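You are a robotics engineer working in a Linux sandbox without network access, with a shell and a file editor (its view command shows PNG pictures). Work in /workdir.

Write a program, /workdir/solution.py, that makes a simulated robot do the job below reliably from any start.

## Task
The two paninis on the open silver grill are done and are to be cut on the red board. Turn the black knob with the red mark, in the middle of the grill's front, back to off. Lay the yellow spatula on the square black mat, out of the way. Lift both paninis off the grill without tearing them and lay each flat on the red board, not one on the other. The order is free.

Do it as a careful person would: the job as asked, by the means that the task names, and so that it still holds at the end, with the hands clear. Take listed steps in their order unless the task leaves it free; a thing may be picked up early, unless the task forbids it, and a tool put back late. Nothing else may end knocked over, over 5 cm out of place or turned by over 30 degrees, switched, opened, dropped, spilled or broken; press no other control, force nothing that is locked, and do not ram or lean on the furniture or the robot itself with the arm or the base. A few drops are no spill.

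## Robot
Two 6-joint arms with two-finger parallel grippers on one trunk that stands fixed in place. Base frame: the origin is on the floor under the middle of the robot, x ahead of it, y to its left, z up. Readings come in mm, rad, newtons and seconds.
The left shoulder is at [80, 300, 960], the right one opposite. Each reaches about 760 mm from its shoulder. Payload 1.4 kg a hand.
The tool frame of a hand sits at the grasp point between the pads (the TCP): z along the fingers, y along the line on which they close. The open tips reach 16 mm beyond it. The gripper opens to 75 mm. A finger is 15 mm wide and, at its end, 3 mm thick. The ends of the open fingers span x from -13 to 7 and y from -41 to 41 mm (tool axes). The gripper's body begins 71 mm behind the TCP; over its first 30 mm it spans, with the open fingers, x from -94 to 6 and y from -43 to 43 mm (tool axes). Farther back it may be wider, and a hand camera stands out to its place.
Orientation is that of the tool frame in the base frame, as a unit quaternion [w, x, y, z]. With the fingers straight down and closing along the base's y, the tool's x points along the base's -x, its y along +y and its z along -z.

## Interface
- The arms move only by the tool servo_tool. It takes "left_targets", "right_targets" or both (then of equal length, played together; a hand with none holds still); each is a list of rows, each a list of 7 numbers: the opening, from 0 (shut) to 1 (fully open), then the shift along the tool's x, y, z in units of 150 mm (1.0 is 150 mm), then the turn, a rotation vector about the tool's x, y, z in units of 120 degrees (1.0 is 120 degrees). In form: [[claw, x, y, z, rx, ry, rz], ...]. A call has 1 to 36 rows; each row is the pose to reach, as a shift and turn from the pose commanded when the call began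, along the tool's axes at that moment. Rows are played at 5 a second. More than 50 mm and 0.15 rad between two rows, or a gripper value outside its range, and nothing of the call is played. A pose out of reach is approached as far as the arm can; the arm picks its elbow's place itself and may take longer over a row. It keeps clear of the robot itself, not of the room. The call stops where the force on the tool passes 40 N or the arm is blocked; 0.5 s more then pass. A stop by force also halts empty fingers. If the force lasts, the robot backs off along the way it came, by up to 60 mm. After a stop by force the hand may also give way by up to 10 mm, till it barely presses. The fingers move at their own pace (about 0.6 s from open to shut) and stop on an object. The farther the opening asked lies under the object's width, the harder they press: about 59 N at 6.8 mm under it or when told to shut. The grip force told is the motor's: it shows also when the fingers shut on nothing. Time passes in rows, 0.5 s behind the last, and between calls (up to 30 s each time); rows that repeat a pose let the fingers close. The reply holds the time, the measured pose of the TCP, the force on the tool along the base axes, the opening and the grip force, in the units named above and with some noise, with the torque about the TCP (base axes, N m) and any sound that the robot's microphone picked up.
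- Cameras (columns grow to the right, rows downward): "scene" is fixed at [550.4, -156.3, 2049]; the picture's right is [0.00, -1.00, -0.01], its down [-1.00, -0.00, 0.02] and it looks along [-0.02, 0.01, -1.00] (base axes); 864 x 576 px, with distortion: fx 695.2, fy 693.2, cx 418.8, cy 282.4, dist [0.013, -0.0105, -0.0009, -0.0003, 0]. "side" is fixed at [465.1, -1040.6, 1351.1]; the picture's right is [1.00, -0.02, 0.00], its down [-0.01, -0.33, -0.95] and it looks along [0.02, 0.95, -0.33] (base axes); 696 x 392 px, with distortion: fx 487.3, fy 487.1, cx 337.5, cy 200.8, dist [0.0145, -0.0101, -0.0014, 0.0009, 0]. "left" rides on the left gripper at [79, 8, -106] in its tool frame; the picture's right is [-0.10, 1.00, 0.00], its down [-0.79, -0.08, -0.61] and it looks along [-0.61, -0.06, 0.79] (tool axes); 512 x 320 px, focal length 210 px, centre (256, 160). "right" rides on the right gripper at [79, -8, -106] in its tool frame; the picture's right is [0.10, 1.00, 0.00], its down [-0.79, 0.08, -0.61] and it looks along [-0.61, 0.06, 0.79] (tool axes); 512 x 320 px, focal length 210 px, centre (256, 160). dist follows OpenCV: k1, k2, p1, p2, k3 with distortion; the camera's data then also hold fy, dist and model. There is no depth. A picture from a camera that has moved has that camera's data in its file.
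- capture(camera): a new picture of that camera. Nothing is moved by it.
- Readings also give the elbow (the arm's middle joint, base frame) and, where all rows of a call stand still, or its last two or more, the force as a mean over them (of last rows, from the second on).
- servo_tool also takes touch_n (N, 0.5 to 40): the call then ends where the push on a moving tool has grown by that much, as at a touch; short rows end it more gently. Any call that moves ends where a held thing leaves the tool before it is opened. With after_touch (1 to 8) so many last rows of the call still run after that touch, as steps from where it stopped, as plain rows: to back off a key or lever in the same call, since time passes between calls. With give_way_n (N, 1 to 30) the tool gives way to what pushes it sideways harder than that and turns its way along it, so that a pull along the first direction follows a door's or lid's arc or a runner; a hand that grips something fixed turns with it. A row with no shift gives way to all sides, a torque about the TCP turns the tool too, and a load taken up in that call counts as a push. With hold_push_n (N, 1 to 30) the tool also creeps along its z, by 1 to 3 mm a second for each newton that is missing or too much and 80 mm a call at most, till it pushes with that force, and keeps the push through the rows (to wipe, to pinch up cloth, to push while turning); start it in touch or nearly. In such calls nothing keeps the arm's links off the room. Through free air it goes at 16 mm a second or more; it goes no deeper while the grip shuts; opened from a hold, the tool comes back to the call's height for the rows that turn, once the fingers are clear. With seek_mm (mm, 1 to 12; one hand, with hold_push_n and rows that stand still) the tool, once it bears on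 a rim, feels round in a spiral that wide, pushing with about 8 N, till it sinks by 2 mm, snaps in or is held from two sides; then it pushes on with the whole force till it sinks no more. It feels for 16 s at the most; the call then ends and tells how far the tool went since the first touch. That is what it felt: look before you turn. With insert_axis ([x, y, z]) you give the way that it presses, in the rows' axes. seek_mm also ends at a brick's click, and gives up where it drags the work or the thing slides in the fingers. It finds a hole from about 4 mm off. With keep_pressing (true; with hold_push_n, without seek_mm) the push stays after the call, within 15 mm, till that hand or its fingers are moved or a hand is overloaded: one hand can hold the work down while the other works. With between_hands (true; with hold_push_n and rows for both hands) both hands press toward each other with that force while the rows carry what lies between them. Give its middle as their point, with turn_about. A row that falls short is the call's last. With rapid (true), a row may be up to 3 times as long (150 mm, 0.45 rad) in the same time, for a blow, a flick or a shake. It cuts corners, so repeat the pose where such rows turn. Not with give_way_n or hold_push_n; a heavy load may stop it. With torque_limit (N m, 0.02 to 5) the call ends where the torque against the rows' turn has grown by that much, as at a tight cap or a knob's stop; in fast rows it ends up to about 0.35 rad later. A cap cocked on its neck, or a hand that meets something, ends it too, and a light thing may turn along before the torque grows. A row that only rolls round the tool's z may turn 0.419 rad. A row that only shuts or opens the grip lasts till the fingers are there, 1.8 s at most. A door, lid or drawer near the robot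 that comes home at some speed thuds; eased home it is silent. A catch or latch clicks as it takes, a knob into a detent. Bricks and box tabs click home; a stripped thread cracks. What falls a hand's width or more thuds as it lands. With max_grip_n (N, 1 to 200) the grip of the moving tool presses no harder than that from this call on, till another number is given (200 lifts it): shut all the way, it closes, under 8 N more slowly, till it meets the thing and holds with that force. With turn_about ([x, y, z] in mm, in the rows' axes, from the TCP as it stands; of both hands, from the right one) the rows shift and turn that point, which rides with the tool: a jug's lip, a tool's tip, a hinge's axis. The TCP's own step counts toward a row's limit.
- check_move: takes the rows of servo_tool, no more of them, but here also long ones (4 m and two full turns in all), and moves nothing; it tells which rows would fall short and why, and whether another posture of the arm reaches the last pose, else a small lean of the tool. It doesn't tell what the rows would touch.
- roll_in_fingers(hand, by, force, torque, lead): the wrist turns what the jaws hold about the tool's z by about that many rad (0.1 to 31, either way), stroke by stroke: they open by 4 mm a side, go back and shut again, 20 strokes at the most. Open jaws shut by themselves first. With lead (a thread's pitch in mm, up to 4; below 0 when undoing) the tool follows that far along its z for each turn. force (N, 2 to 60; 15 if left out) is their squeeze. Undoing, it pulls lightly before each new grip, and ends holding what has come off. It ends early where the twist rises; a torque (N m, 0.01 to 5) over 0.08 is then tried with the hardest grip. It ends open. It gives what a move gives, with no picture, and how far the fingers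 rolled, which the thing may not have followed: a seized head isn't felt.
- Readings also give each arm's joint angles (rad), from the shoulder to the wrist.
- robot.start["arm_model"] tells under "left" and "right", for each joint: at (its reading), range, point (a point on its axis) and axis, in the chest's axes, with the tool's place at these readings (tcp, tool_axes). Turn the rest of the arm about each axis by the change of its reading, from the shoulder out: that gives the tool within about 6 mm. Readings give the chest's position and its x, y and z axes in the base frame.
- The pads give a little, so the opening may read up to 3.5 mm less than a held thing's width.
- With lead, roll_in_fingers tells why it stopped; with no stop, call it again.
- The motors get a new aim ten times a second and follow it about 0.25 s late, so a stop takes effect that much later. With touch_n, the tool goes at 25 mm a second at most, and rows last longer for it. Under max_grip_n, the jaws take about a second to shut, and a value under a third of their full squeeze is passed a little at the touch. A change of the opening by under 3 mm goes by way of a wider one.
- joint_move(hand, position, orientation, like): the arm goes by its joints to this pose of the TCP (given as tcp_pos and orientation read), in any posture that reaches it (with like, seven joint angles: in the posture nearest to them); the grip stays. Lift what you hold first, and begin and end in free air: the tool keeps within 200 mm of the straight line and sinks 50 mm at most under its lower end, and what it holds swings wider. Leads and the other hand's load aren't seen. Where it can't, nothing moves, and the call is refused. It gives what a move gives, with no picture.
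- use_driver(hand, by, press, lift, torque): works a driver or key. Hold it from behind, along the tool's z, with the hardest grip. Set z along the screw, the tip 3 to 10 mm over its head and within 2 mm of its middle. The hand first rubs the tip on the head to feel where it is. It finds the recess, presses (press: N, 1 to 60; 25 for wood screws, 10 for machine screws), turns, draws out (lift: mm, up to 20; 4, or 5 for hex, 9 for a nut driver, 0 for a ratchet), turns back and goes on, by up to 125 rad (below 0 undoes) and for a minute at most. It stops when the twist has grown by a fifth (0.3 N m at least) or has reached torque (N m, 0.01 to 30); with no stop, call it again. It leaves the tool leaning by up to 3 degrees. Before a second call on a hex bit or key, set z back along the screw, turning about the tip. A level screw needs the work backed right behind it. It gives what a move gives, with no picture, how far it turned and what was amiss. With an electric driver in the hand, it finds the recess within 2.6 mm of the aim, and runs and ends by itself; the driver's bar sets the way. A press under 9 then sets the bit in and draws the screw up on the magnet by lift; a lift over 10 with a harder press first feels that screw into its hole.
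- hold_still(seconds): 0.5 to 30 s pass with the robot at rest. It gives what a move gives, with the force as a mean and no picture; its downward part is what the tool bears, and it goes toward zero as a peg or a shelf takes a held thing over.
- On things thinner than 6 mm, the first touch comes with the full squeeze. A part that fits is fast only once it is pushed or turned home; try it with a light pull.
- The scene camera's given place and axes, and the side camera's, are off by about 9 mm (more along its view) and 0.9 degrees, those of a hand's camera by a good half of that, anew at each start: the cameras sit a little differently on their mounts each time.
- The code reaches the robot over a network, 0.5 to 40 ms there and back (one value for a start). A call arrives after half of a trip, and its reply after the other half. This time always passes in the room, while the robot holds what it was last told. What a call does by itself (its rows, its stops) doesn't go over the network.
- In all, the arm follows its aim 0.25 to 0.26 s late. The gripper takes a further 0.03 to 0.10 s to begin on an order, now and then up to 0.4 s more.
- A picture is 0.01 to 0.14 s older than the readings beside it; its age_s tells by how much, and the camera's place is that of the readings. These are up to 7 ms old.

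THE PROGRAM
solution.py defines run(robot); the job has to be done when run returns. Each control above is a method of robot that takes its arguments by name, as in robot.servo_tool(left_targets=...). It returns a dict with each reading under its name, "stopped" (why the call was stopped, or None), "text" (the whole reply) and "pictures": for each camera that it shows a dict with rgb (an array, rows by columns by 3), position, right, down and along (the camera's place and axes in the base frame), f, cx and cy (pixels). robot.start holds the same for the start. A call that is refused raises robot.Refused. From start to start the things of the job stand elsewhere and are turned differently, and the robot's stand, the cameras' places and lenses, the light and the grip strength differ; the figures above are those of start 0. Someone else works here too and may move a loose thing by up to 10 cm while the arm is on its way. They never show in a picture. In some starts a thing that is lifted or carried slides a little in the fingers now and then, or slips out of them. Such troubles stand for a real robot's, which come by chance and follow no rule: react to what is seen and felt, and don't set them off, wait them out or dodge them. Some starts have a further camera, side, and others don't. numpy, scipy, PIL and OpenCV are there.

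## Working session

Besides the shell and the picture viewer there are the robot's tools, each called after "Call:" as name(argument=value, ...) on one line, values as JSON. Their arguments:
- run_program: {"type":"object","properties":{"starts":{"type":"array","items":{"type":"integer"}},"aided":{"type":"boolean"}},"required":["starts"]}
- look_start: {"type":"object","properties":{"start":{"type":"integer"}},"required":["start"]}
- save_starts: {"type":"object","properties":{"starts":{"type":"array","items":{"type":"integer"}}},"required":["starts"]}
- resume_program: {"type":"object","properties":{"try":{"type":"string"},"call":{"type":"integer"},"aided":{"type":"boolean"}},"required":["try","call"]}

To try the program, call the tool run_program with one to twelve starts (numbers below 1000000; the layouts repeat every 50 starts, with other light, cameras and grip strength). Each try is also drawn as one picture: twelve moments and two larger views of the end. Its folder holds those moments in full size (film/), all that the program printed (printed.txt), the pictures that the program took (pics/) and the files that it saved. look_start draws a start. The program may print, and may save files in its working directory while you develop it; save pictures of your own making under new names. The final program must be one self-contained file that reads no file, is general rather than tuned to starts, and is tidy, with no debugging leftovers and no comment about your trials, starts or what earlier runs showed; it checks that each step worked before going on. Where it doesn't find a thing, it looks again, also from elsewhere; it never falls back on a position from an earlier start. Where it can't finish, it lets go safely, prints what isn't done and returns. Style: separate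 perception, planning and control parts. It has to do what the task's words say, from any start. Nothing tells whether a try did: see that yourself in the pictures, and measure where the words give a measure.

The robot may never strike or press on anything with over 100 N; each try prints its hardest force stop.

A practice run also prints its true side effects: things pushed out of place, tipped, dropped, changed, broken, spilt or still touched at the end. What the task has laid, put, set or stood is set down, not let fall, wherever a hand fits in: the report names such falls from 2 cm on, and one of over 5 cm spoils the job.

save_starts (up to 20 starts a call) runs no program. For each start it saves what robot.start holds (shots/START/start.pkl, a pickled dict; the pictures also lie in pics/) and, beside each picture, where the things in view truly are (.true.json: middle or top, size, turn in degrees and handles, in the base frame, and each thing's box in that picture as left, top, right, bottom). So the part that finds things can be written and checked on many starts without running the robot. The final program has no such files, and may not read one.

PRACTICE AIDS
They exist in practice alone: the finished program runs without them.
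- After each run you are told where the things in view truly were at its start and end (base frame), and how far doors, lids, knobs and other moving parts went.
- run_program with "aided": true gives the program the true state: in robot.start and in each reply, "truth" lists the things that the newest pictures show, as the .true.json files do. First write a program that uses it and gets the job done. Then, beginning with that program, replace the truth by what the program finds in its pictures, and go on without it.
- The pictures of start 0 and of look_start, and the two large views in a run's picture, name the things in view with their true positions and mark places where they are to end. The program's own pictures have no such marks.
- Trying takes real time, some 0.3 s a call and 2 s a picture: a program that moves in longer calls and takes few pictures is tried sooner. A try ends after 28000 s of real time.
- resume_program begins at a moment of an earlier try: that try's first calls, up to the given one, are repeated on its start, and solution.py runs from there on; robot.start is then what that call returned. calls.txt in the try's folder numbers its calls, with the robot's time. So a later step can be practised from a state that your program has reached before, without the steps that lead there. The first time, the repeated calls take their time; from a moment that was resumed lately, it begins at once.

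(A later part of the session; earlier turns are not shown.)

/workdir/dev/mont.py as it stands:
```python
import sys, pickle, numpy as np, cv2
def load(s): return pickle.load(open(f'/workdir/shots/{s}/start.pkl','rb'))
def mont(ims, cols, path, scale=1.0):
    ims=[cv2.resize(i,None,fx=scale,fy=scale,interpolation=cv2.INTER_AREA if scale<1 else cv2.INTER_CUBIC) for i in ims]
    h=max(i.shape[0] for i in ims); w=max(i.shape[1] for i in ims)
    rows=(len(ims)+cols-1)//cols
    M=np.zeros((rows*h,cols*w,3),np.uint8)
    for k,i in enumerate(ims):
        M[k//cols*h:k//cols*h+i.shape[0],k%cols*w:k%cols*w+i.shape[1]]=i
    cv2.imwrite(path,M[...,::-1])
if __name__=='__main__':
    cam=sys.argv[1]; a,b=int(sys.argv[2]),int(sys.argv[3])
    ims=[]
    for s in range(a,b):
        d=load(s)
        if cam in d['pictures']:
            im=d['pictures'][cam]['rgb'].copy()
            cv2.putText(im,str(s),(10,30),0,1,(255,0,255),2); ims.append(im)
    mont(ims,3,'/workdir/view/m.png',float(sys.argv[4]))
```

View /workdir/view/m.png

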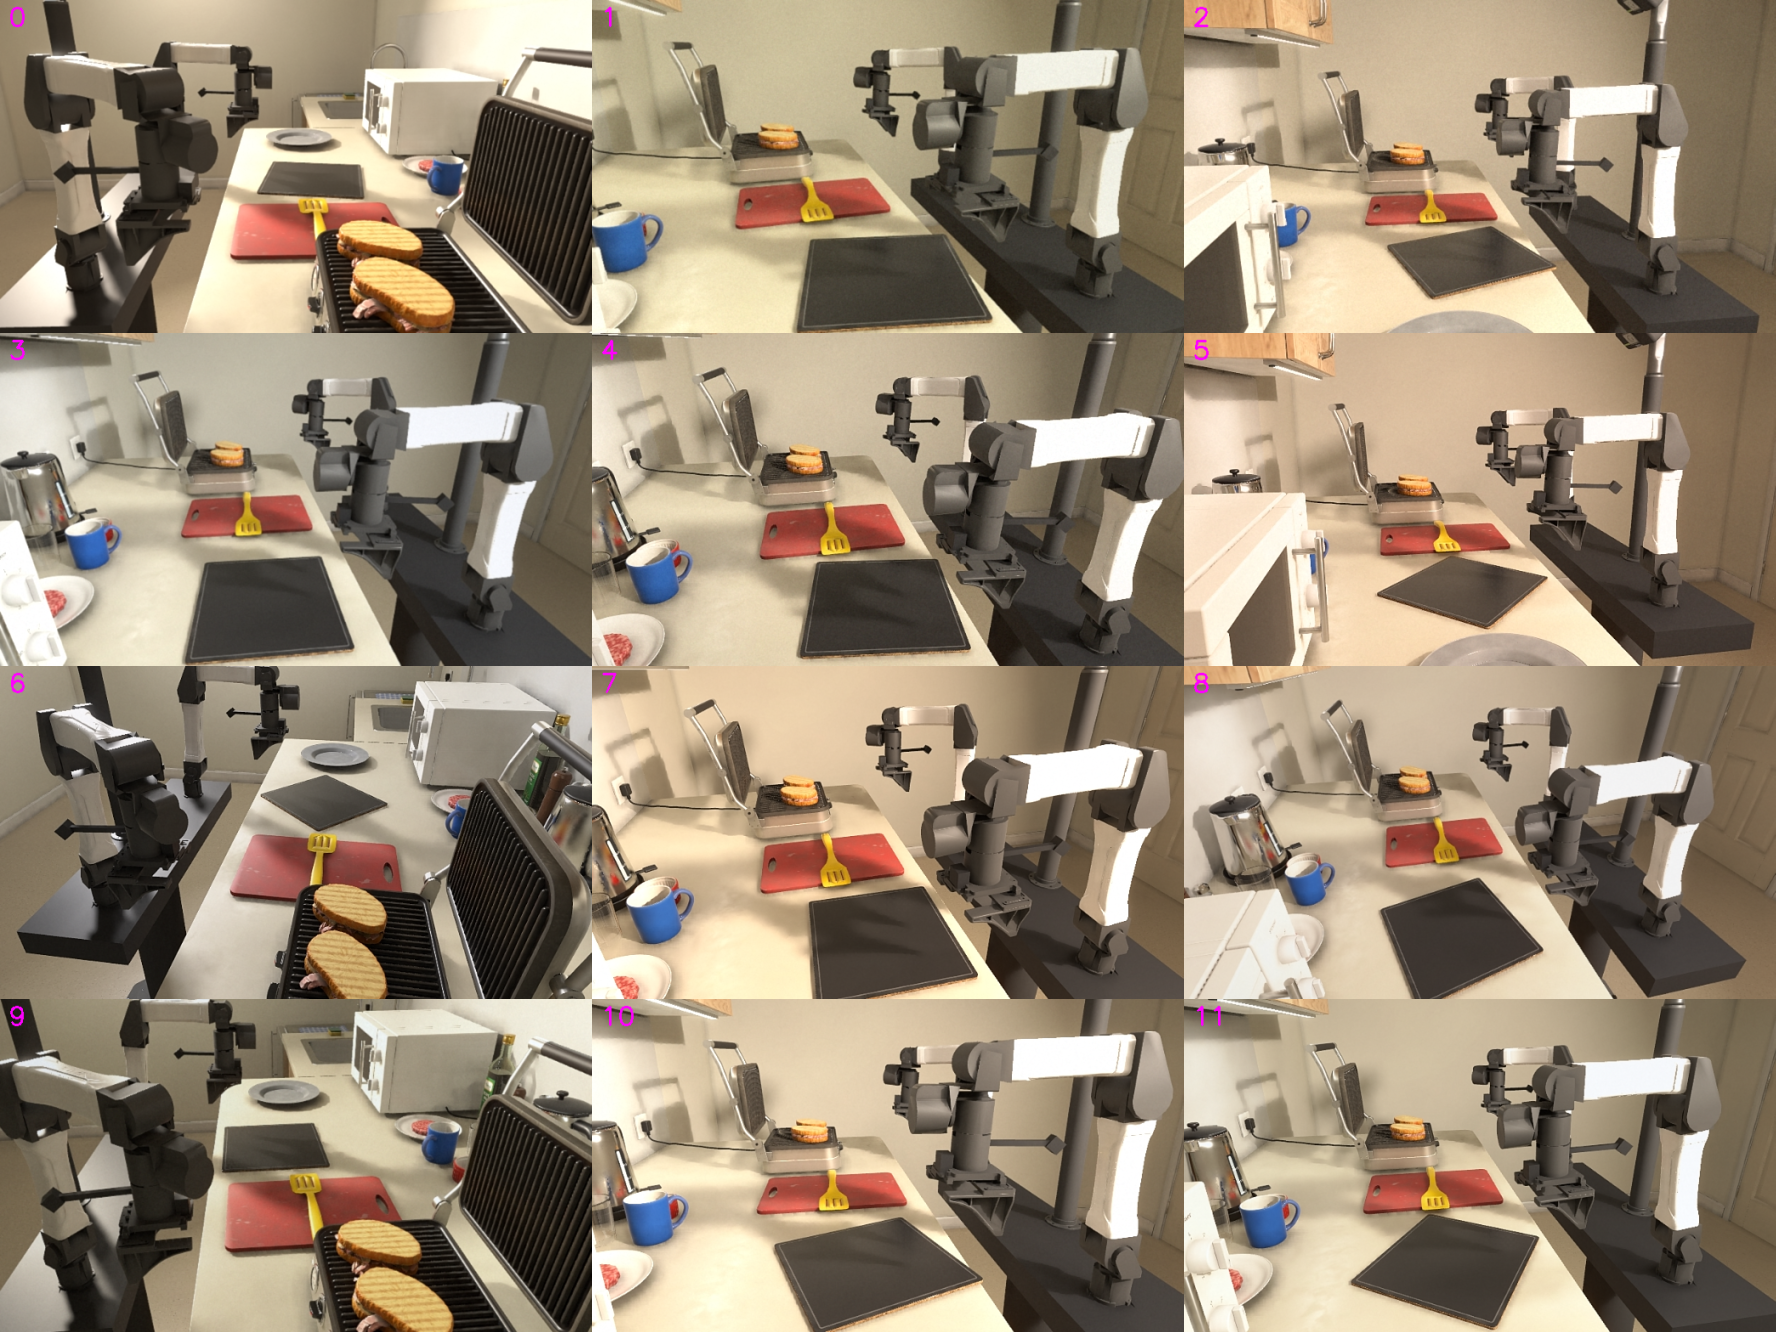

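```bash
cd /workdir/dev; cat > geo.py <<'E'
import numpy as np, cv2
def project(cam, P):
    P=np.asarray(P,float); d=P-cam['position']
    z=d@cam['along']; x=d@cam['right']/z; y=d@cam['down']/z
    k1,k2,p1,p2,k3=cam.get('dist',np.zeros(5))
    r2=x*x+y*y; g=1+r2*(k1+r2*(k2+r2*k3))
    xd=x*g+2*p1*x*y+p2*(r2+2*x*x); yd=y*g+p1*(r2+2*y*y)+2*p2*x*y
    return np.stack([cam['cx']+cam['f']*xd, cam['cy']+cam.get('fy',cam['f'])*yd],-1)
def ortho(cam,x0,x1,y0,y1,z,res=1.0):
    xs=np.arange(x1,x0,-res); ys=np.arange(y1,y0,-res)
    X,Y=np.meshgrid(xs,ys,indexing='ij')
    Z=z(X,Y) if callable(z) else np.full_like(X,z)
    uv=project(cam,np.stack([X,Y,Z],-1)).astype(np.float32)
    return cv2.remap(cam['rgb'],uv[...,0],uv[...,1],cv2.INTER_CUBIC)
E
cat > z.py <<'E'
from mont import *; from geo import *
ims=[]
for s in (0,35,33,32):
    d=load(s); dy=-50 if s==32 else 0
    im=ortho(d['pictures']['scene'],480.,760.,-720.+dy,-360.+dy,lambda X,Y:1040+0.12*(X-620),0.4)
    for k in range(0,im.shape[1],50): cv2.line(im,(k,0),(k,10),(0,255,0),1)
    ims.append(im)
mont(ims,2,'../view/m.png')
ims=[]
for s in (0,6,9):
    im=load(s)['pictures']['side']['rgb']; ims.append(im[230:392,340:580])
im=load(10)['pictures']['side']['rgb']; ims.append(im[90:252,140:380])
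mont(ims,2,'../view/m2.png',3.5)
E
python3 z.py
```

```text
(no output)
```

View /workdir/view/m.png

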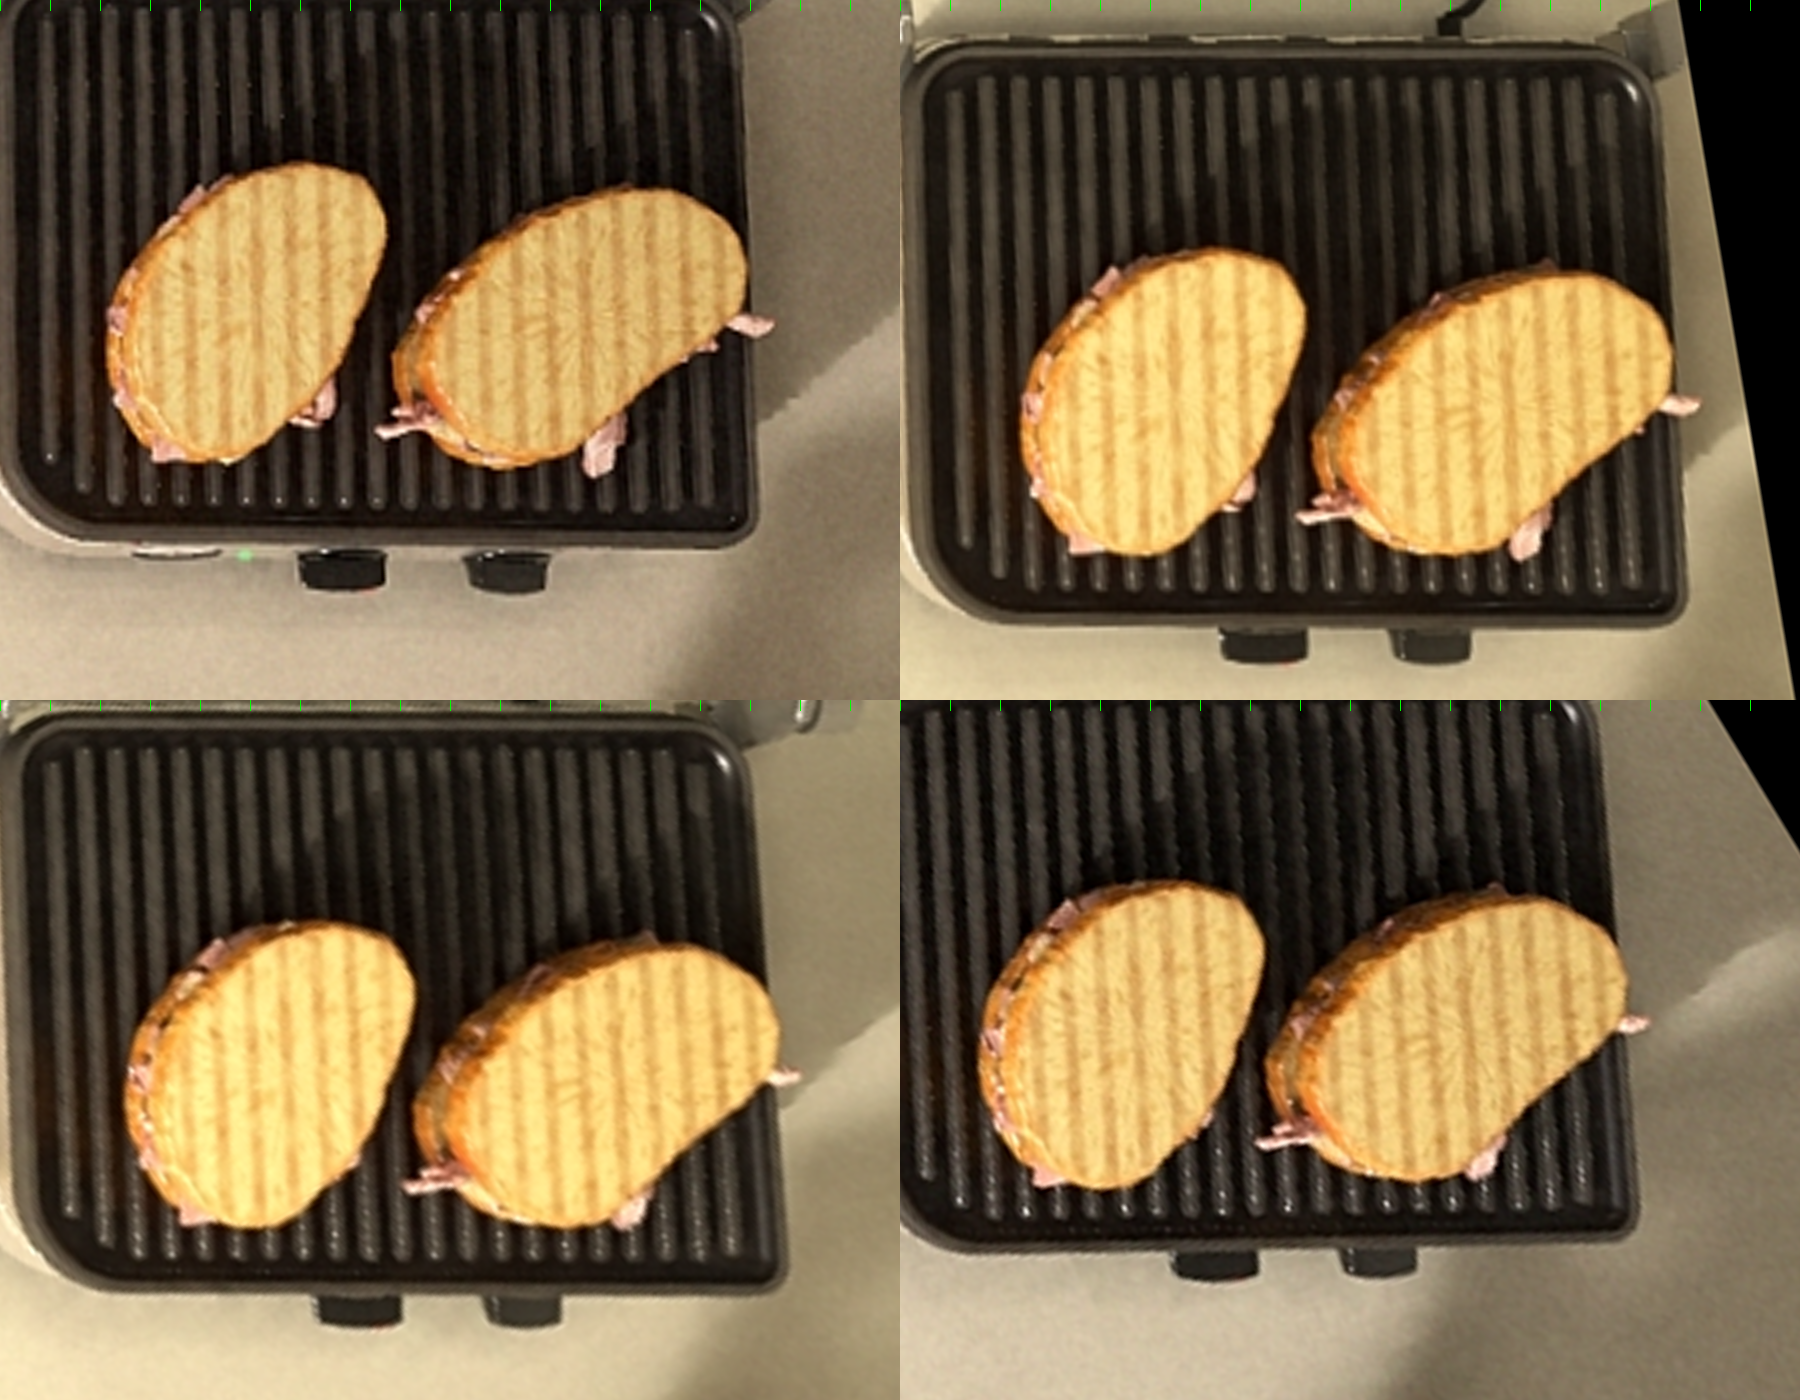

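View /workdir/view/m2.png

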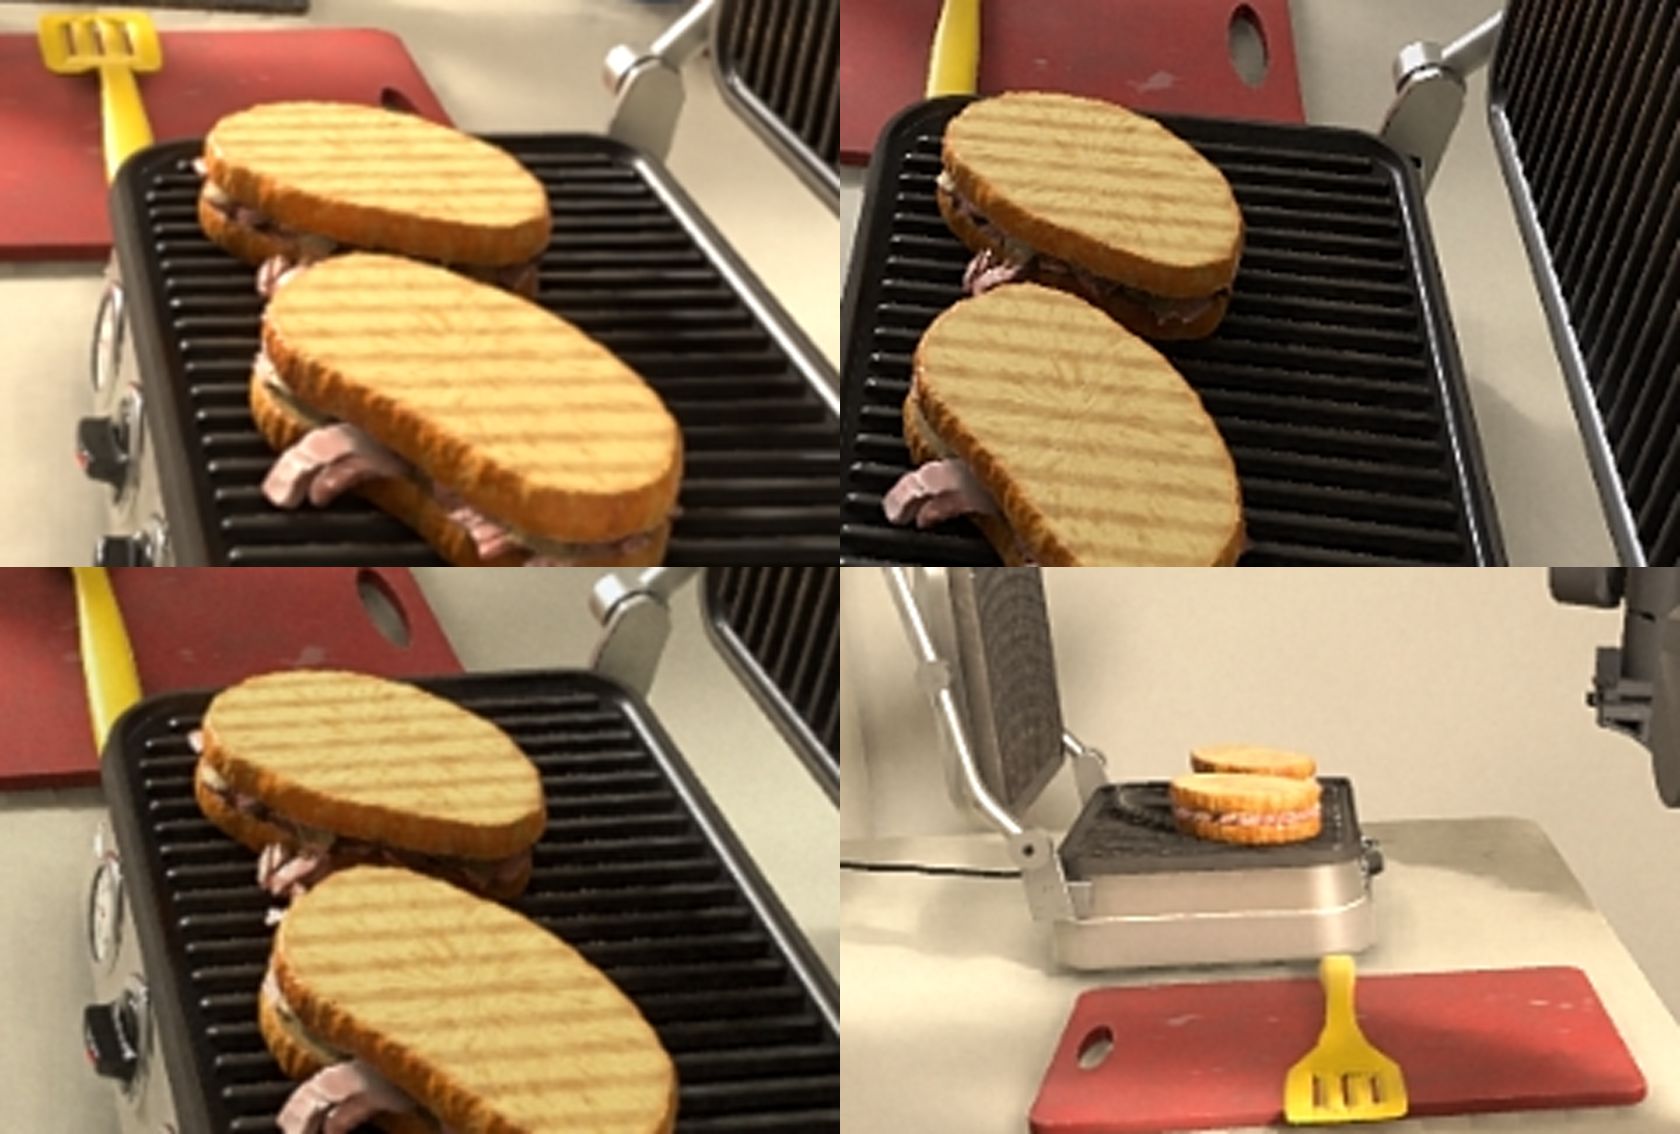

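```bash
cd /workdir/dev; cat > kin.py <<'E'
import numpy as np
from scipy.spatial.transform import Rotation as Rot
def rot(v): return Rot.from_rotvec(v).as_matrix()
def rotvec(R): return Rot.from_matrix(R).as_rotvec()
def unit(v): v=np.asarray(v,float); return v/np.linalg.norm(v)
def axis_rot(a,t):
    K=np.array([[0,-a[2],a[1]],[a[2],0,-a[0]],[-a[1],a[0],0]])
    return np.eye(3)+np.sin(t)*K+(1-np.cos(t))*K@K
class Chain:
    J=[0,1,3,4,5,6]
    def __init__(s,start,hand):
        m=start['arm_model'][hand]; A=np.array(start['chest axes']).T; o=np.array(start['chest position'])
        s.q0=np.array(m['at'])[s.J]; s.lim=np.array(m['range'])[s.J]
        s.pt=np.array(m['point'])[s.J]@A.T+o; s.ax=np.array([unit(a) for a in np.array(m['axis'])[s.J]])@A.T
        s.p0=A@np.array(m['tcp'])+o; s.R0=Rot.from_matrix(A@np.array(m['tool_axes']).T).as_matrix()
    def fk(s,q):
        R=np.eye(3); t=np.zeros(3); P=[];Ax=[]
        for i in range(6):
            P.append(R@s.pt[i]+t); Ax.append(R@s.ax[i])
            Ri=axis_rot(s.ax[i],q[i]-s.q0[i]); t=t+R@(s.pt[i]-Ri@s.pt[i]); R=R@Ri
        return R@s.p0+t,R@s.R0,np.array(P),np.array(Ax)
    def ik(s,p,R,q=None,n=60):
        q=(s.q0 if q is None else q).copy()
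        for _ in range(n):
            pp,RR,P,Ax=s.fk(q)
            e=np.r_[p-pp,200*rotvec(R@RR.T)]
            if np.linalg.norm(e)<0.05: break
            Jm=np.vstack([np.cross(Ax,pp-P).T,200*Ax.T])
            dq=np.linalg.solve(Jm.T@Jm+25*np.eye(6),Jm.T@e)
            dq*=min(1,0.4/np.abs(dq).max())
            q=np.clip(q+dq,s.lim[:,0],s.lim[:,1])
        return q,np.linalg.norm(e)
def tool(head,tilt,roll=0):
    """head: heading deg; tilt: deg from straight down toward heading; roll about tool z"""
    D=np.diag([-1.,1,-1])
    return rot([0,0,np.radians(head)])@rot([0,-np.radians(tilt),0])@D@rot([0,0,np.radians(roll)])
E
cat > r.py <<'E'
from mont import load; from kin import *
np.set_printoptions(precision=2,suppress=True,linewidth=150)
d=load(0); C=Chain(d,'right'); L=Chain(d,'left')
for name,p,h in (('P1',[600,-443,1022],-35),('P2',[600,-566,1022],-56),('P2c',[616,-590,1022],-56),('P2far',[600,-616,1022],-56),('P2far+50',[600,-616,1072],-56)):
    for t in range(20,91,5):
        q,e=C.ik(np.array(p,float),tool(h,t))
        if e<0.5: print(name,t,q)
for s in (5,27,25): d=load(s); print(d['right_tcp_pos'],d['left_tcp_pos'],d['chest position'])
E
python3 r.py
```

```text
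P1 40 [-0.21  0.81  0.62  1.06  1.83  0.32]
P1 45 [-0.2   0.66  0.92  0.82  1.86  0.3 ]
P1 50 [-0.19  0.57  1.13  0.62  1.89  0.28]
P1 55 [-0.18  0.49  1.29  0.44  1.92  0.26]
P1 60 [-0.16  0.44  1.44  0.27  1.95  0.23]
P1 65 [-0.15  0.4   1.56  0.09  1.98  0.2 ]
P1 70 [-0.15  0.37  1.68 -0.09  2.01  0.17]
P1 75 [-0.14  0.35  1.78 -0.27  2.03  0.13]
P1 80 [-0.13  0.35  1.86 -0.45  2.04  0.09]
P1 85 [-0.12  0.36  1.94 -0.63  2.06  0.05]
P1 90 [-0.12  0.39  2.   -0.82  2.06 -0.  ]
P2 50 [-0.36  0.97  0.41  0.99  2.03  0.43]
P2 55 [-0.35  0.78  0.81  0.69  2.07  0.39]
P2 60 [-0.34  0.69  1.03  0.48  2.12  0.36]
P2 65 [-0.32  0.63  1.2   0.28  2.15  0.31]
P2 70 [-0.31  0.59  1.34  0.08  2.19  0.26]
P2 75 [-0.3   0.56  1.45 -0.12  2.22  0.2 ]
P2 80 [-0.29  0.56  1.55 -0.31  2.24  0.14]
P2 85 [-0.29  0.56  1.63 -0.51  2.26  0.07]
P2 90 [-0.28  0.59  1.7  -0.71  2.27 -0.  ]
P2c 55 [-0.38  1.03  0.36  0.89  2.05  0.37]
P2c 60 [-0.37  0.83  0.79  0.56  2.09  0.33]
P2c 65 [-0.36  0.74  1.01  0.34  2.12  0.29]
P2c 70 [-0.35  0.69  1.17  0.13  2.16  0.24]
P2c 75 [-0.34  0.66  1.31 -0.07  2.18  0.19]
P2c 80 [-0.33  0.64  1.41 -0.27  2.21  0.13]
P2c 85 [-0.32  0.65  1.5  -0.46  2.22  0.07]
P2c 90 [-0.32  0.66  1.56 -0.66  2.23 -0.  ]
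P2far 55 [-0.44  0.93  0.54  0.78  2.    0.33]
P2far 60 [-0.43  0.79  0.86  0.51  2.04  0.3 ]
P2far 65 [-0.42  0.71  1.07  0.3   2.07  0.26]
P2far 70 [-0.41  0.66  1.22  0.09  2.1   0.22]
P2far 75 [-0.4   0.63  1.35 -0.1   2.13  0.17]
P2far 80 [-0.39  0.62  1.45 -0.29  2.15  0.11]
P2far 85 [-0.38  0.62  1.54 -0.48  2.16  0.06]
P2far 90 [-0.38  0.64  1.6  -0.67  2.17 -0.  ]
P2far+50 60 [-0.43  0.98  0.3   0.89  2.04  0.3 ]
P2far+50 65 [-0.42  0.76  0.79  0.53  2.07  0.26]
P2far+50 70 [-0.41  0.67  1.01  0.3   2.1   0.22]
P2far+50 75 [-0.4   0.62  1.18  0.09  2.13  0.17]
P2far+50 80 [-0.39  0.58  1.31 -0.11  2.15  0.11]
P2far+50 85 [-0.38  0.57  1.42 -0.31  2.16  0.06]
P2far+50 90 [-0.38  0.57  1.5  -0.5   2.17 -0.  ]
[236.9, -463.1, 1034.8] [305.1, 299.9, 1032.3] [-0.1, -0.2, 959.9]
[237.0, -462.8, 1034.3] [307.1, 300.4, 1032.6] [0.1, -0.1, 960.2]
[160.6, -541.9, 1033.4] [236.8, 462.8, 1034.7] [0.0, -0.1, 960.0]
```

```bash
cd /workdir/dev; cat > arm0.py <<'E'
import pickle
np.set_printoptions(precision=2,suppress=True,linewidth=170)
def quat(q): return Rot.from_quat([q[1],q[2],q[3],q[0]]).as_matrix()
class Arm:
    def __init__(s,robot,hand,start=None):
        s.r=robot; s.h=hand; s.last=robot.start
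        s.p,s.R=s.pose(); s.op=min(1,s.last[hand+'_gripper_width']/75); s.n=0
    def pose(s): return np.array(s.last[s.h+'_tcp_pos'],float),quat(s.last[s.h+'_orientation'])
    def rows(s,poses,op):
        return [[op,*(s.R.T@(p-s.p)/150),*(rotvec(s.R.T@R)/np.radians(120))] for p,R in poses]
    def path(s,poses,op=None,tag='',**kw):
        if op is not None: s.op=op
        for k in range(0,len(poses),36):
            part=poses[k:k+36]
            s.last=s.r.servo_tool(**{s.h+'_targets':[[float(v) for v in r] for r in s.rows(part,s.op)]},**kw)
            s.p,s.R=part[-1]
            s.report(tag)
            if s.last['stopped']:
                s.p,s.R=s.pose(); break
        return s.last['stopped']
    def report(s,tag):
        p,R=s.pose(); l=s.last; h=s.h
        print(f"{tag} t={l['time']:.1f} p={p} e={p-s.p} er={np.degrees(rotvec(R@s.R.T))} F={l[h+'_force']} M={l[h+'_moment']} w={l[h+'_gripper_width']} g={l[h+'_grasp_force']} {l['stopped'] or ''}")
        extra=[x for x in l['text'].split('\n') if not x.startswith(('left_','right_','time','chest'))]
        if extra: print('   ',extra)
    def move(s,p,R=None,op=None,step=30,ang=0.12,tag='',hold=1,**kw):
        p=np.array(p,float); R=s.R if R is None else R
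        w=rotvec(R@s.R.T); n=int(max(1,np.ceil(np.linalg.norm(p-s.p)/step),np.ceil(np.linalg.norm(w)/ang)))
        poses=[(s.p+(p-s.p)*k/n,rot(w*k/n)@s.R) for k in range(1,n+1)]
        return s.path(poses+[poses[-1]]*hold,op,tag,**kw)
    def go(s,p,R,tag='',it=1,**kw):
        p=np.array(p,float)
        pm,Rm=s.pose()
        st=s.move(p,R,tag=tag,**kw)
        for _ in range(it):
            if st: break
            pm,Rm=s.pose(); st=s.move(s.p+p-pm,R@Rm.T@s.R,tag=tag+'+')
        return st
    def snap(s,cam,name):
        r=s.r.capture(camera=cam)
        pickle.dump(r,open(f'{name}.pkl','wb')); return r
def show(r,names=('panini','function dial','high heat spatula')):
    for t in r.get('truth',[]):
        if t['name'] in names: print('   T',{k:v for k,v in t.items() if k in('name','centre','corners','top_z','now','yaw','tilt','foot_top_z')})
E
cat > e1.py <<'E'
def run(robot):
    A=Arm(robot,'right')
    A.move([330,-490,1080],tool(0,30),tag='up')
    print(A.last.keys(), list(A.last.get('pictures',{})))
    print(A.last['text'])
    A.go([420,-518,990],tool(0,40),tag='knob1',it=2); r=A.snap('right','k1'); print(r.keys()); print(r['text']); show(r)
    A.go([470,-518,968],tool(0,40),tag='knob2'); A.snap('right','k2'); A.snap('side','k2s'); A.snap('scene','k2t')
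    A.move([420,-490,1060],tool(-10,35),tag='back')
    A.go([510,-400,1100],tool(-30,40),tag='p1'); A.snap('right','p1')
    A.go([540,-401,1050],tool(-35,45),tag='p2'); A.snap('right','p2'); A.snap('side','p2s'); A.snap('scene','p2t')
E
cat > mk.sh <<'E'
#!/bin/bash
cd /workdir/dev; cat kin.py arm0.py $1 > ../solution.py
E
chmod +x mk.sh; ./mk.sh e1.py
```

```text
(no output)
```

Call:
run_program(starts=[0], aided=true)

```text
start 0: the program ran to its end; ended at 14 s after 19 calls; force stops 0; side effects: none; picture: runs/003_start0/film.png
truly, at the start (base frame, mm): function dial middle [512.0, -518.0, 957.0], turned to 80.5 degrees (shut 0.0, open 80.0); high heat spatula middle [550.0, -181.0, 936.0], turned -90.0 degrees; table mat top [571.0, 160.0, 916.0], turned 171.0 degrees; panini middle [620.0, -457.0, 1024.0]; board top [550.0, -180.0, 921.0], turned 0.0 degrees; panini middle [616.0, -590.0, 1024.0]; heat dial middle [512.0, -590.0, 956.0], turned to 216.0 degrees (shut 0.0, open 216.0); table mat middle [571.0, 160.0, 913.0], turned 171.0 degrees; dinner plate middle [550.0, 600.0, 922.0], turned -90.0 degrees; top right drawer unit drawer middle [542.0, -590.0, 778.0], slid to 0.0 (shut 0.0, open 475.0); panini grill middle [650.0, -520.0, 974.0], turned -90.0 degrees; left cabinet drawer middle [542.0, 555.0, 778.0], slid to 0.0 (shut 0.0, open 475.0); plastic board middle [550.0, -180.0, 915.0], turned 0.0 degrees
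truly, at the end (base frame, mm): function dial middle [512.0, -518.0, 957.0], turned to 80.5 degrees (shut 0.0, open 80.0); high heat spatula middle [550.0, -181.0, 936.0], turned -90.0 degrees; table mat top [571.0, 160.0, 916.0], turned 171.0 degrees; panini middle [620.0, -457.0, 1024.0]; board top [550.0, -180.0, 921.0], turned 0.0 degrees; panini middle [616.0, -590.0, 1024.0]; panini grill middle [650.0, -520.0, 974.0], turned -90.0 degrees; heat dial middle [512.0, -590.0, 956.0], turned to 216.0 degrees (shut 0.0, open 216.0); plastic board middle [550.0, -180.0, 915.0], turned 0.0 degrees; upper grill plate middle [818.0, -520.0, 1140.0], turned to 2.6 degrees (shut 0.0, open 21.0); table mat middle [571.0, 160.0, 913.0], turned 171.0 degrees; grill lid middle [841.0, -520.0, 1204.0], turned to 90.0 degrees (shut 0.0, open 90.0); dinner plate middle [550.0, 600.0, 922.0], turned -90.0 degrees; left cabinet drawer middle [542.0, 555.0, 778.0], slid to 0.0 (shut 0.0, open 475.0)
truly, parts that move: function dial turns from 0 (shut) to 80 (open) degrees: 80.5 at the start, 80.5 to 80.5 on the way, 80.5 at the end; heat dial turns from 0 (shut) to 216 (open) degrees: 216 at the start, 216 to 216 on the way, 216 at the end; top right drawer unit drawer slides from 0 (shut) to 475 (open) mm: 0 at the start, 0 to 0 on the way, 0 at the end; left cabinet drawer slides from 0 (shut) to 475 (open) mm: 0 at the start, 0 to 0 on the way, 0 at the end; second right drawer unit drawer slides from 0 (shut) to 475 (open) mm: 0 at the start, 0 to 0 on the way, 0 at the end; upper grill plate turns from 0 (shut) to 21 (open) degrees: 2.6 at the start, 2.6 to 2.6 on the way, 2.6 at the end; grill lid turns from 0 (shut) to 90 (open) degrees: 90 at the start, 90 to 90 on the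 way, 90 at the end
]
knob1+ t=4.3 p=[ 421.2 -516.6  989.1] e=[-1.3 -1.6  4.9] er=[-0.43 -0.37 -0.16] F=[-0.9, 1.0, 1.1] M=[0.0, 0.06, -0.05] w=75.1 g=0.0 
    ["right joints allow a turn about the tool's z of: [2.618, -1.571]"]
knob1+ t=5.2 p=[ 421.  -517.1  988.4] e=[-0.3 -0.7  3.3] er=[-0.25 -0.25  0.03] F=[-2.1, 1.7, -0.1] M=[-0.01, -0.02, 0.02] w=75.1 g=0.0 
    ["right joints allow a turn about the tool's z of: [2.618, -1.571]"]
dict_keys(['stopped', 'text', 'taken', 'truth', 'pictures'])
taken
   T {'name': 'function dial', 'centre': [512.0, -518.0, 957.0], 'now': 80.5}
   T {'name': 'high heat spatula', 'centre': [550.0, -181.0, 936.0], 'yaw': -90.0, 'tilt': 1, 'foot_top_z': [917.0, 956.0]}
   T {'name': 'panini', 'centre': [620.0, -457.0, 1024.0], 'corners': [[679.0, -474.0, 1037.0], [599.0, -406.0, 1011.0], [558.0, -441.0, 1015.0], [648.0, -512.0, 1036.0]], 'top_z': 1044.0}
   T {'name': 'panini', 'centre': [616.0, -590.0, 1024.0], 'corners': [[671.0, -623.0, 1037.0], [600.0, -524.0, 1010.0], [558.0, -560.0, 1011.0], [628.0, -657.0, 1037.0]], 'top_z': 1044.0}
knob2 t=6.4 p=[ 466.6 -518.1  969.9] e=[-3.4 -0.1  1.9] er=[ 0.25 -0.13 -0.03] F=[-1.7, 0.6, -0.4] M=[0.04, 0.02, 0.06] w=75.1 g=0.1 
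    ["right joints allow a turn about the tool's z of: [2.618, -1.571]"]
knob2+ t=7.3 p=[ 470.3 -516.4  968.1] e=[-3.1  1.5  2. ] er=[ 0.22 -0.12  0.08] F=[-4.6, 2.9, -1.6] M=[0.04, -0.04, 0.02] w=75.1 g=0.2 
    ["right joints allow a turn about the tool's z of: [2.618, -1.571]"]
back t=8.8 p=[ 419.7 -490.4 1053.2] e=[-0.3 -0.4 -6.8] er=[0.34 0.76 0.34] F=[-1.4, -0.4, -3.5] M=[0.01, -0.08, 0.06] w=75.1 g=0.0 
    ["right joints allow a turn about the tool's z of: [2.443, -1.745]"]
p1 t=10.5 p=[ 508.7 -400.6 1102.6] e=[-1.3 -0.6  2.6] er=[ 0.11 -0.46  0.24] F=[-8.5, 0.5, -6.3] M=[0.05, -0.01, 0.14] w=75.1 g=0.1 
    ["right joints allow a turn about the tool's z of: [1.745, -2.443]"]
p1+ t=11.4 p=[ 510.2 -400.5 1100.2] e=[-1.1 -1.1  2.8] er=[ 0.13 -0.3   0.13] F=[-3.2, 0.0, -1.5] M=[0.02, 0.0, 0.08] w=75.1 g=0.0 
    ["right joints allow a turn about the tool's z of: [1.745, -2.443]"]
p2 t=12.6 p=[ 540.5 -401.9 1048.8] e=[ 0.5 -0.9 -1.2] er=[0.08 0.5  0.19] F=[3.4, 0.2, 1.5] M=[0.02, 0.05, 0.07] w=75.1 g=0.1 
    ["right joints allow a turn about the tool's z of: [1.745, -2.443]"]
p2+ t=13.5 p=[ 540.8 -401.  1046.9] e=[ 1.3 -0.9 -4.3] er=[0.49 0.9  0.17] F=[5.6, -1.3, 2.2] M=[0.02, 0.09, 0.08] w=75.1 g=0.0 
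    ["right joints allow a turn about the tool's z of: [1.745, -2.443]"]
```

```bash
cd /workdir; ls runs/003_start0 runs/003_start0/pics; head -60 runs/003_start0/printed.txt | cut -c1-220; cat runs/003_start0/calls.txt | cut -c1-150 | head
```

```text
runs/003_start0:
calls.txt
film
film.png
k1.pkl
k2.pkl
k2s.pkl
k2t.pkl
p1.pkl
p2.pkl
p2s.pkl
p2t.pkl
pics
printed.txt
solution.py

runs/003_start0/pics:
000_left.json
000_left.png
000_right.json
000_right.png
000_scene.json
000_scene.png
000_side.json
000_side.png
006_right.json
006_right.png
009_right.json
009_right.png
010_side.json
010_side.png
011_scene.json
011_scene.png
015_right.json
015_right.png
019_right.json
019_right.png
020_side.json
020_side.png
021_scene.json
021_scene.png
up t=1.7 p=[ 327.7 -487.9 1079.7] e=[-2.3  2.1 -0.3] er=[0.02 0.57 0.36] F=[-1.4, 3.2, -2.6] M=[-0.04, 0.06, 0.0] w=75.1 g=0.0 
    ["right joints allow a turn about the tool's z of: [2.793, -1.396]"]
dict_keys(['stopped', 'text', 'time', 'left_tcp_pos', 'left_orientation', 'left_force', 'left_moment', 'left_gripper_width', 'left_grasp_force', 'left_joint angles', 'left_elbow', 'right_tcp_pos', 'right_orientation', 'r
time: 1.7
left_tcp_pos: [306.2, 302.0, 1033.2]
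left_orientation: [0.003, 0.0, 1.0, 0.003]
left_force: [0.1, 0.2, 0.9]
left_moment: [-0.01, -0.04, -0.03]
left_gripper_width: 75.1
left_grasp_force: 0.1
left_joint angles: [-0.003, 0.084, 0.0, 1.525, 1.527, 1.576, -0.005]
left_elbow: [102.1, 300.0, 1223.0]
right_tcp_pos: [327.7, -487.9, 1079.7]
right_orientation: [0.254, -0.003, 0.967, 0.001]
right_force: [-1.4, 3.2, -2.6]
right_moment: [-0.04, 0.06, 0.0]
right_gripper_width: 75.1
right_grasp_force: 0.0
right_joint angles: [-0.698, 0.031, 0.0, 1.414, 1.292, 1.248, -0.637]
right_elbow: [82.0, -318.0, 1224.0]
right joints allow a turn about the tool's z of: [2.793, -1.396]
chest position: [0.2, 0.1, 960.0]
chest axes: [[1.0, 0.0, 0.0], [0.0, 1.0, 0.0], [0.0, 0.0, 1.0]]
knob1 t=3.4 p=[ 417.5 -521.   995.8] e=[-2.5 -3.   5.8] er=[-0.61 -0.24 -0.34] F=[-0.9, 0.0, 1.3] M=[-0.03, 0.05, 0.03] w=75.1 g=0.2 
    ["right joints allow a turn about the tool's z of: [2.618, -1.571]"]
knob1+ t=4.3 p=[ 421.2 -516.6  989.1] e=[-1.3 -1.6  4.9] er=[-0.43 -0.37 -0.16] F=[-0.9, 1.0, 1.1] M=[0.0, 0.06, -0.05] w=75.1 g=0.0 
    ["right joints allow a turn about the tool's z of: [2.618, -1.571]"]
knob1+ t=5.2 p=[ 421.  -517.1  988.4] e=[-0.3 -0.7  3.3] er=[-0.25 -0.25  0.03] F=[-2.1, 1.7, -0.1] M=[-0.01, -0.02, 0.02] w=75.1 g=0.0 
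    ["right joints allow a turn about the tool's z of: [2.618, -1.571]"]
dict_keys(['stopped', 'text', 'taken', 'truth', 'pictures'])
taken
   T {'name': 'function dial', 'centre': [512.0, -518.0, 957.0], 'now': 80.5}
   T {'name': 'high heat spatula', 'centre': [550.0, -181.0, 936.0], 'yaw': -90.0, 'tilt': 1, 'foot_top_z': [917.0, 956.0]}
   T {'name': 'panini', 'centre': [620.0, -457.0, 1024.0], 'corners': [[679.0, -474.0, 1037.0], [599.0, -406.0, 1011.0], [558.0, -441.0, 1015.0], [648.0, -512.0, 1036.0]], 'top_z': 1044.0}
   T {'name': 'panini', 'centre': [616.0, -590.0, 1024.0], 'corners': [[671.0, -623.0, 1037.0], [600.0, -524.0, 1010.0], [558.0, -560.0, 1011.0], [628.0, -657.0, 1037.0]], 'top_z': 1044.0}
knob2 t=6.4 p=[ 466.6 -518.1  969.9] e=[-3.4 -0.1  1.9] er=[ 0.25 -0.13 -0.03] F=[-1.7, 0.6, -0.4] M=[0.04, 0.02, 0.06] w=75.1 g=0.1 
    ["right joints allow a turn about the tool's z of: [2.618, -1.571]"]
knob2+ t=7.3 p=[ 470.3 -516.4  968.1] e=[-3.1  1.5  2. ] er=[ 0.22 -0.12  0.08] F=[-4.6, 2.9, -1.6] M=[0.04, -0.04, 0.02] w=75.1 g=0.2 
    ["right joints allow a turn about the tool's z of: [2.618, -1.571]"]
back t=8.8 p=[ 419.7 -490.4 1053.2] e=[-0.3 -0.4 -6.8] er=[0.34 0.76 0.34] F=[-1.4, -0.4, -3.5] M=[0.01, -0.08, 0.06] w=75.1 g=0.0 
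    ["right joints allow a turn about the tool's z of: [2.443, -1.745]"]
p1 t=10.5 p=[ 508.7 -400.6 1102.6] e=[-1.3 -0.6  2.6] er=[ 0.11 -0.46  0.24] F=[-8.5, 0.5, -6.3] M=[0.05, -0.01, 0.14] w=75.1 g=0.1 
    ["right joints allow a turn about the tool's z of: [1.745, -2.443]"]
p1+ t=11.4 p=[ 510.2 -400.5 1100.2] e=[-1.1 -1.1  2.8] er=[ 0.13 -0.3   0.13] F=[-3.2, 0.0, -1.5] M=[0.02, 0.0, 0.08] w=75.1 g=0.0 
    ["right joints allow a turn about the tool's z of: [1.745, -2.443]"]
p2 t=12.6 p=[ 540.5 -401.9 1048.8] e=[ 0.5 -0.9 -1.2] er=[0.08 0.5  0.19] F=[3.4, 0.2, 1.5] M=[0.02, 0.05, 0.07] w=75.1 g=0.1 
    ["right joints allow a turn about the tool's z of: [1.745, -2.443]"]
p2+ t=13.5 p=[ 540.8 -401.  1046.9] e=[ 1.3 -0.9 -4.3] er=[0.49 0.9  0.17] F=[5.6, -1.3, 2.2] M=[0.02, 0.09, 0.08] w=75.1 g=0.0 
    ["right joints allow a turn about the tool's z of: [1.745, -2.443]"]
1 1.7 s servo_tool
2 3.4 s servo_tool
3 4.3 s servo_tool
4 5.2 s servo_tool
5 5.3 s capture
6 6.4 s servo_tool
7 7.3 s servo_tool
8 7.3 s capture
9 7.3 s capture
10 7.3 s capture
```

```bash
cd /workdir/dev; cat > v.py <<'E'
import sys,glob; from mont import *
# v.py run cols scale pic...
run=glob.glob(f'/workdir/runs/{sys.argv[1]}*')[0]
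ims=[]
for n in sys.argv[4:]:
    crop=None
    if ':' in n: n,c=n.split(':'); crop=[int(v) for v in c.split(',')]
    for f in sorted(glob.glob(f'{run}/pics/{n}*.png')):
        im=cv2.imread(f)[...,::-1].copy()
        if crop:
            im=im[crop[1]:crop[3],crop[0]:crop[2]]; k=512/im.shape[1]; im=cv2.resize(im,None,fx=k,fy=k,interpolation=cv2.INTER_CUBIC)
        elif im.shape[1]!=512: k=512/im.shape[1]; im=cv2.resize(im,None,fx=k,fy=k,interpolation=cv2.INTER_AREA)
        cv2.putText(im,f.split('/')[-1][:-4],(4,12),0,0.4,(255,0,255),1); ims.append(im)
mont(ims,int(sys.argv[2]),'/workdir/view/m.png',float(sys.argv[3]))
E
python3 v.py 003 2 1.6 006 009 015 019 010:150,170,560,392 020:150,100,600,392
```

```text
(no output)
```

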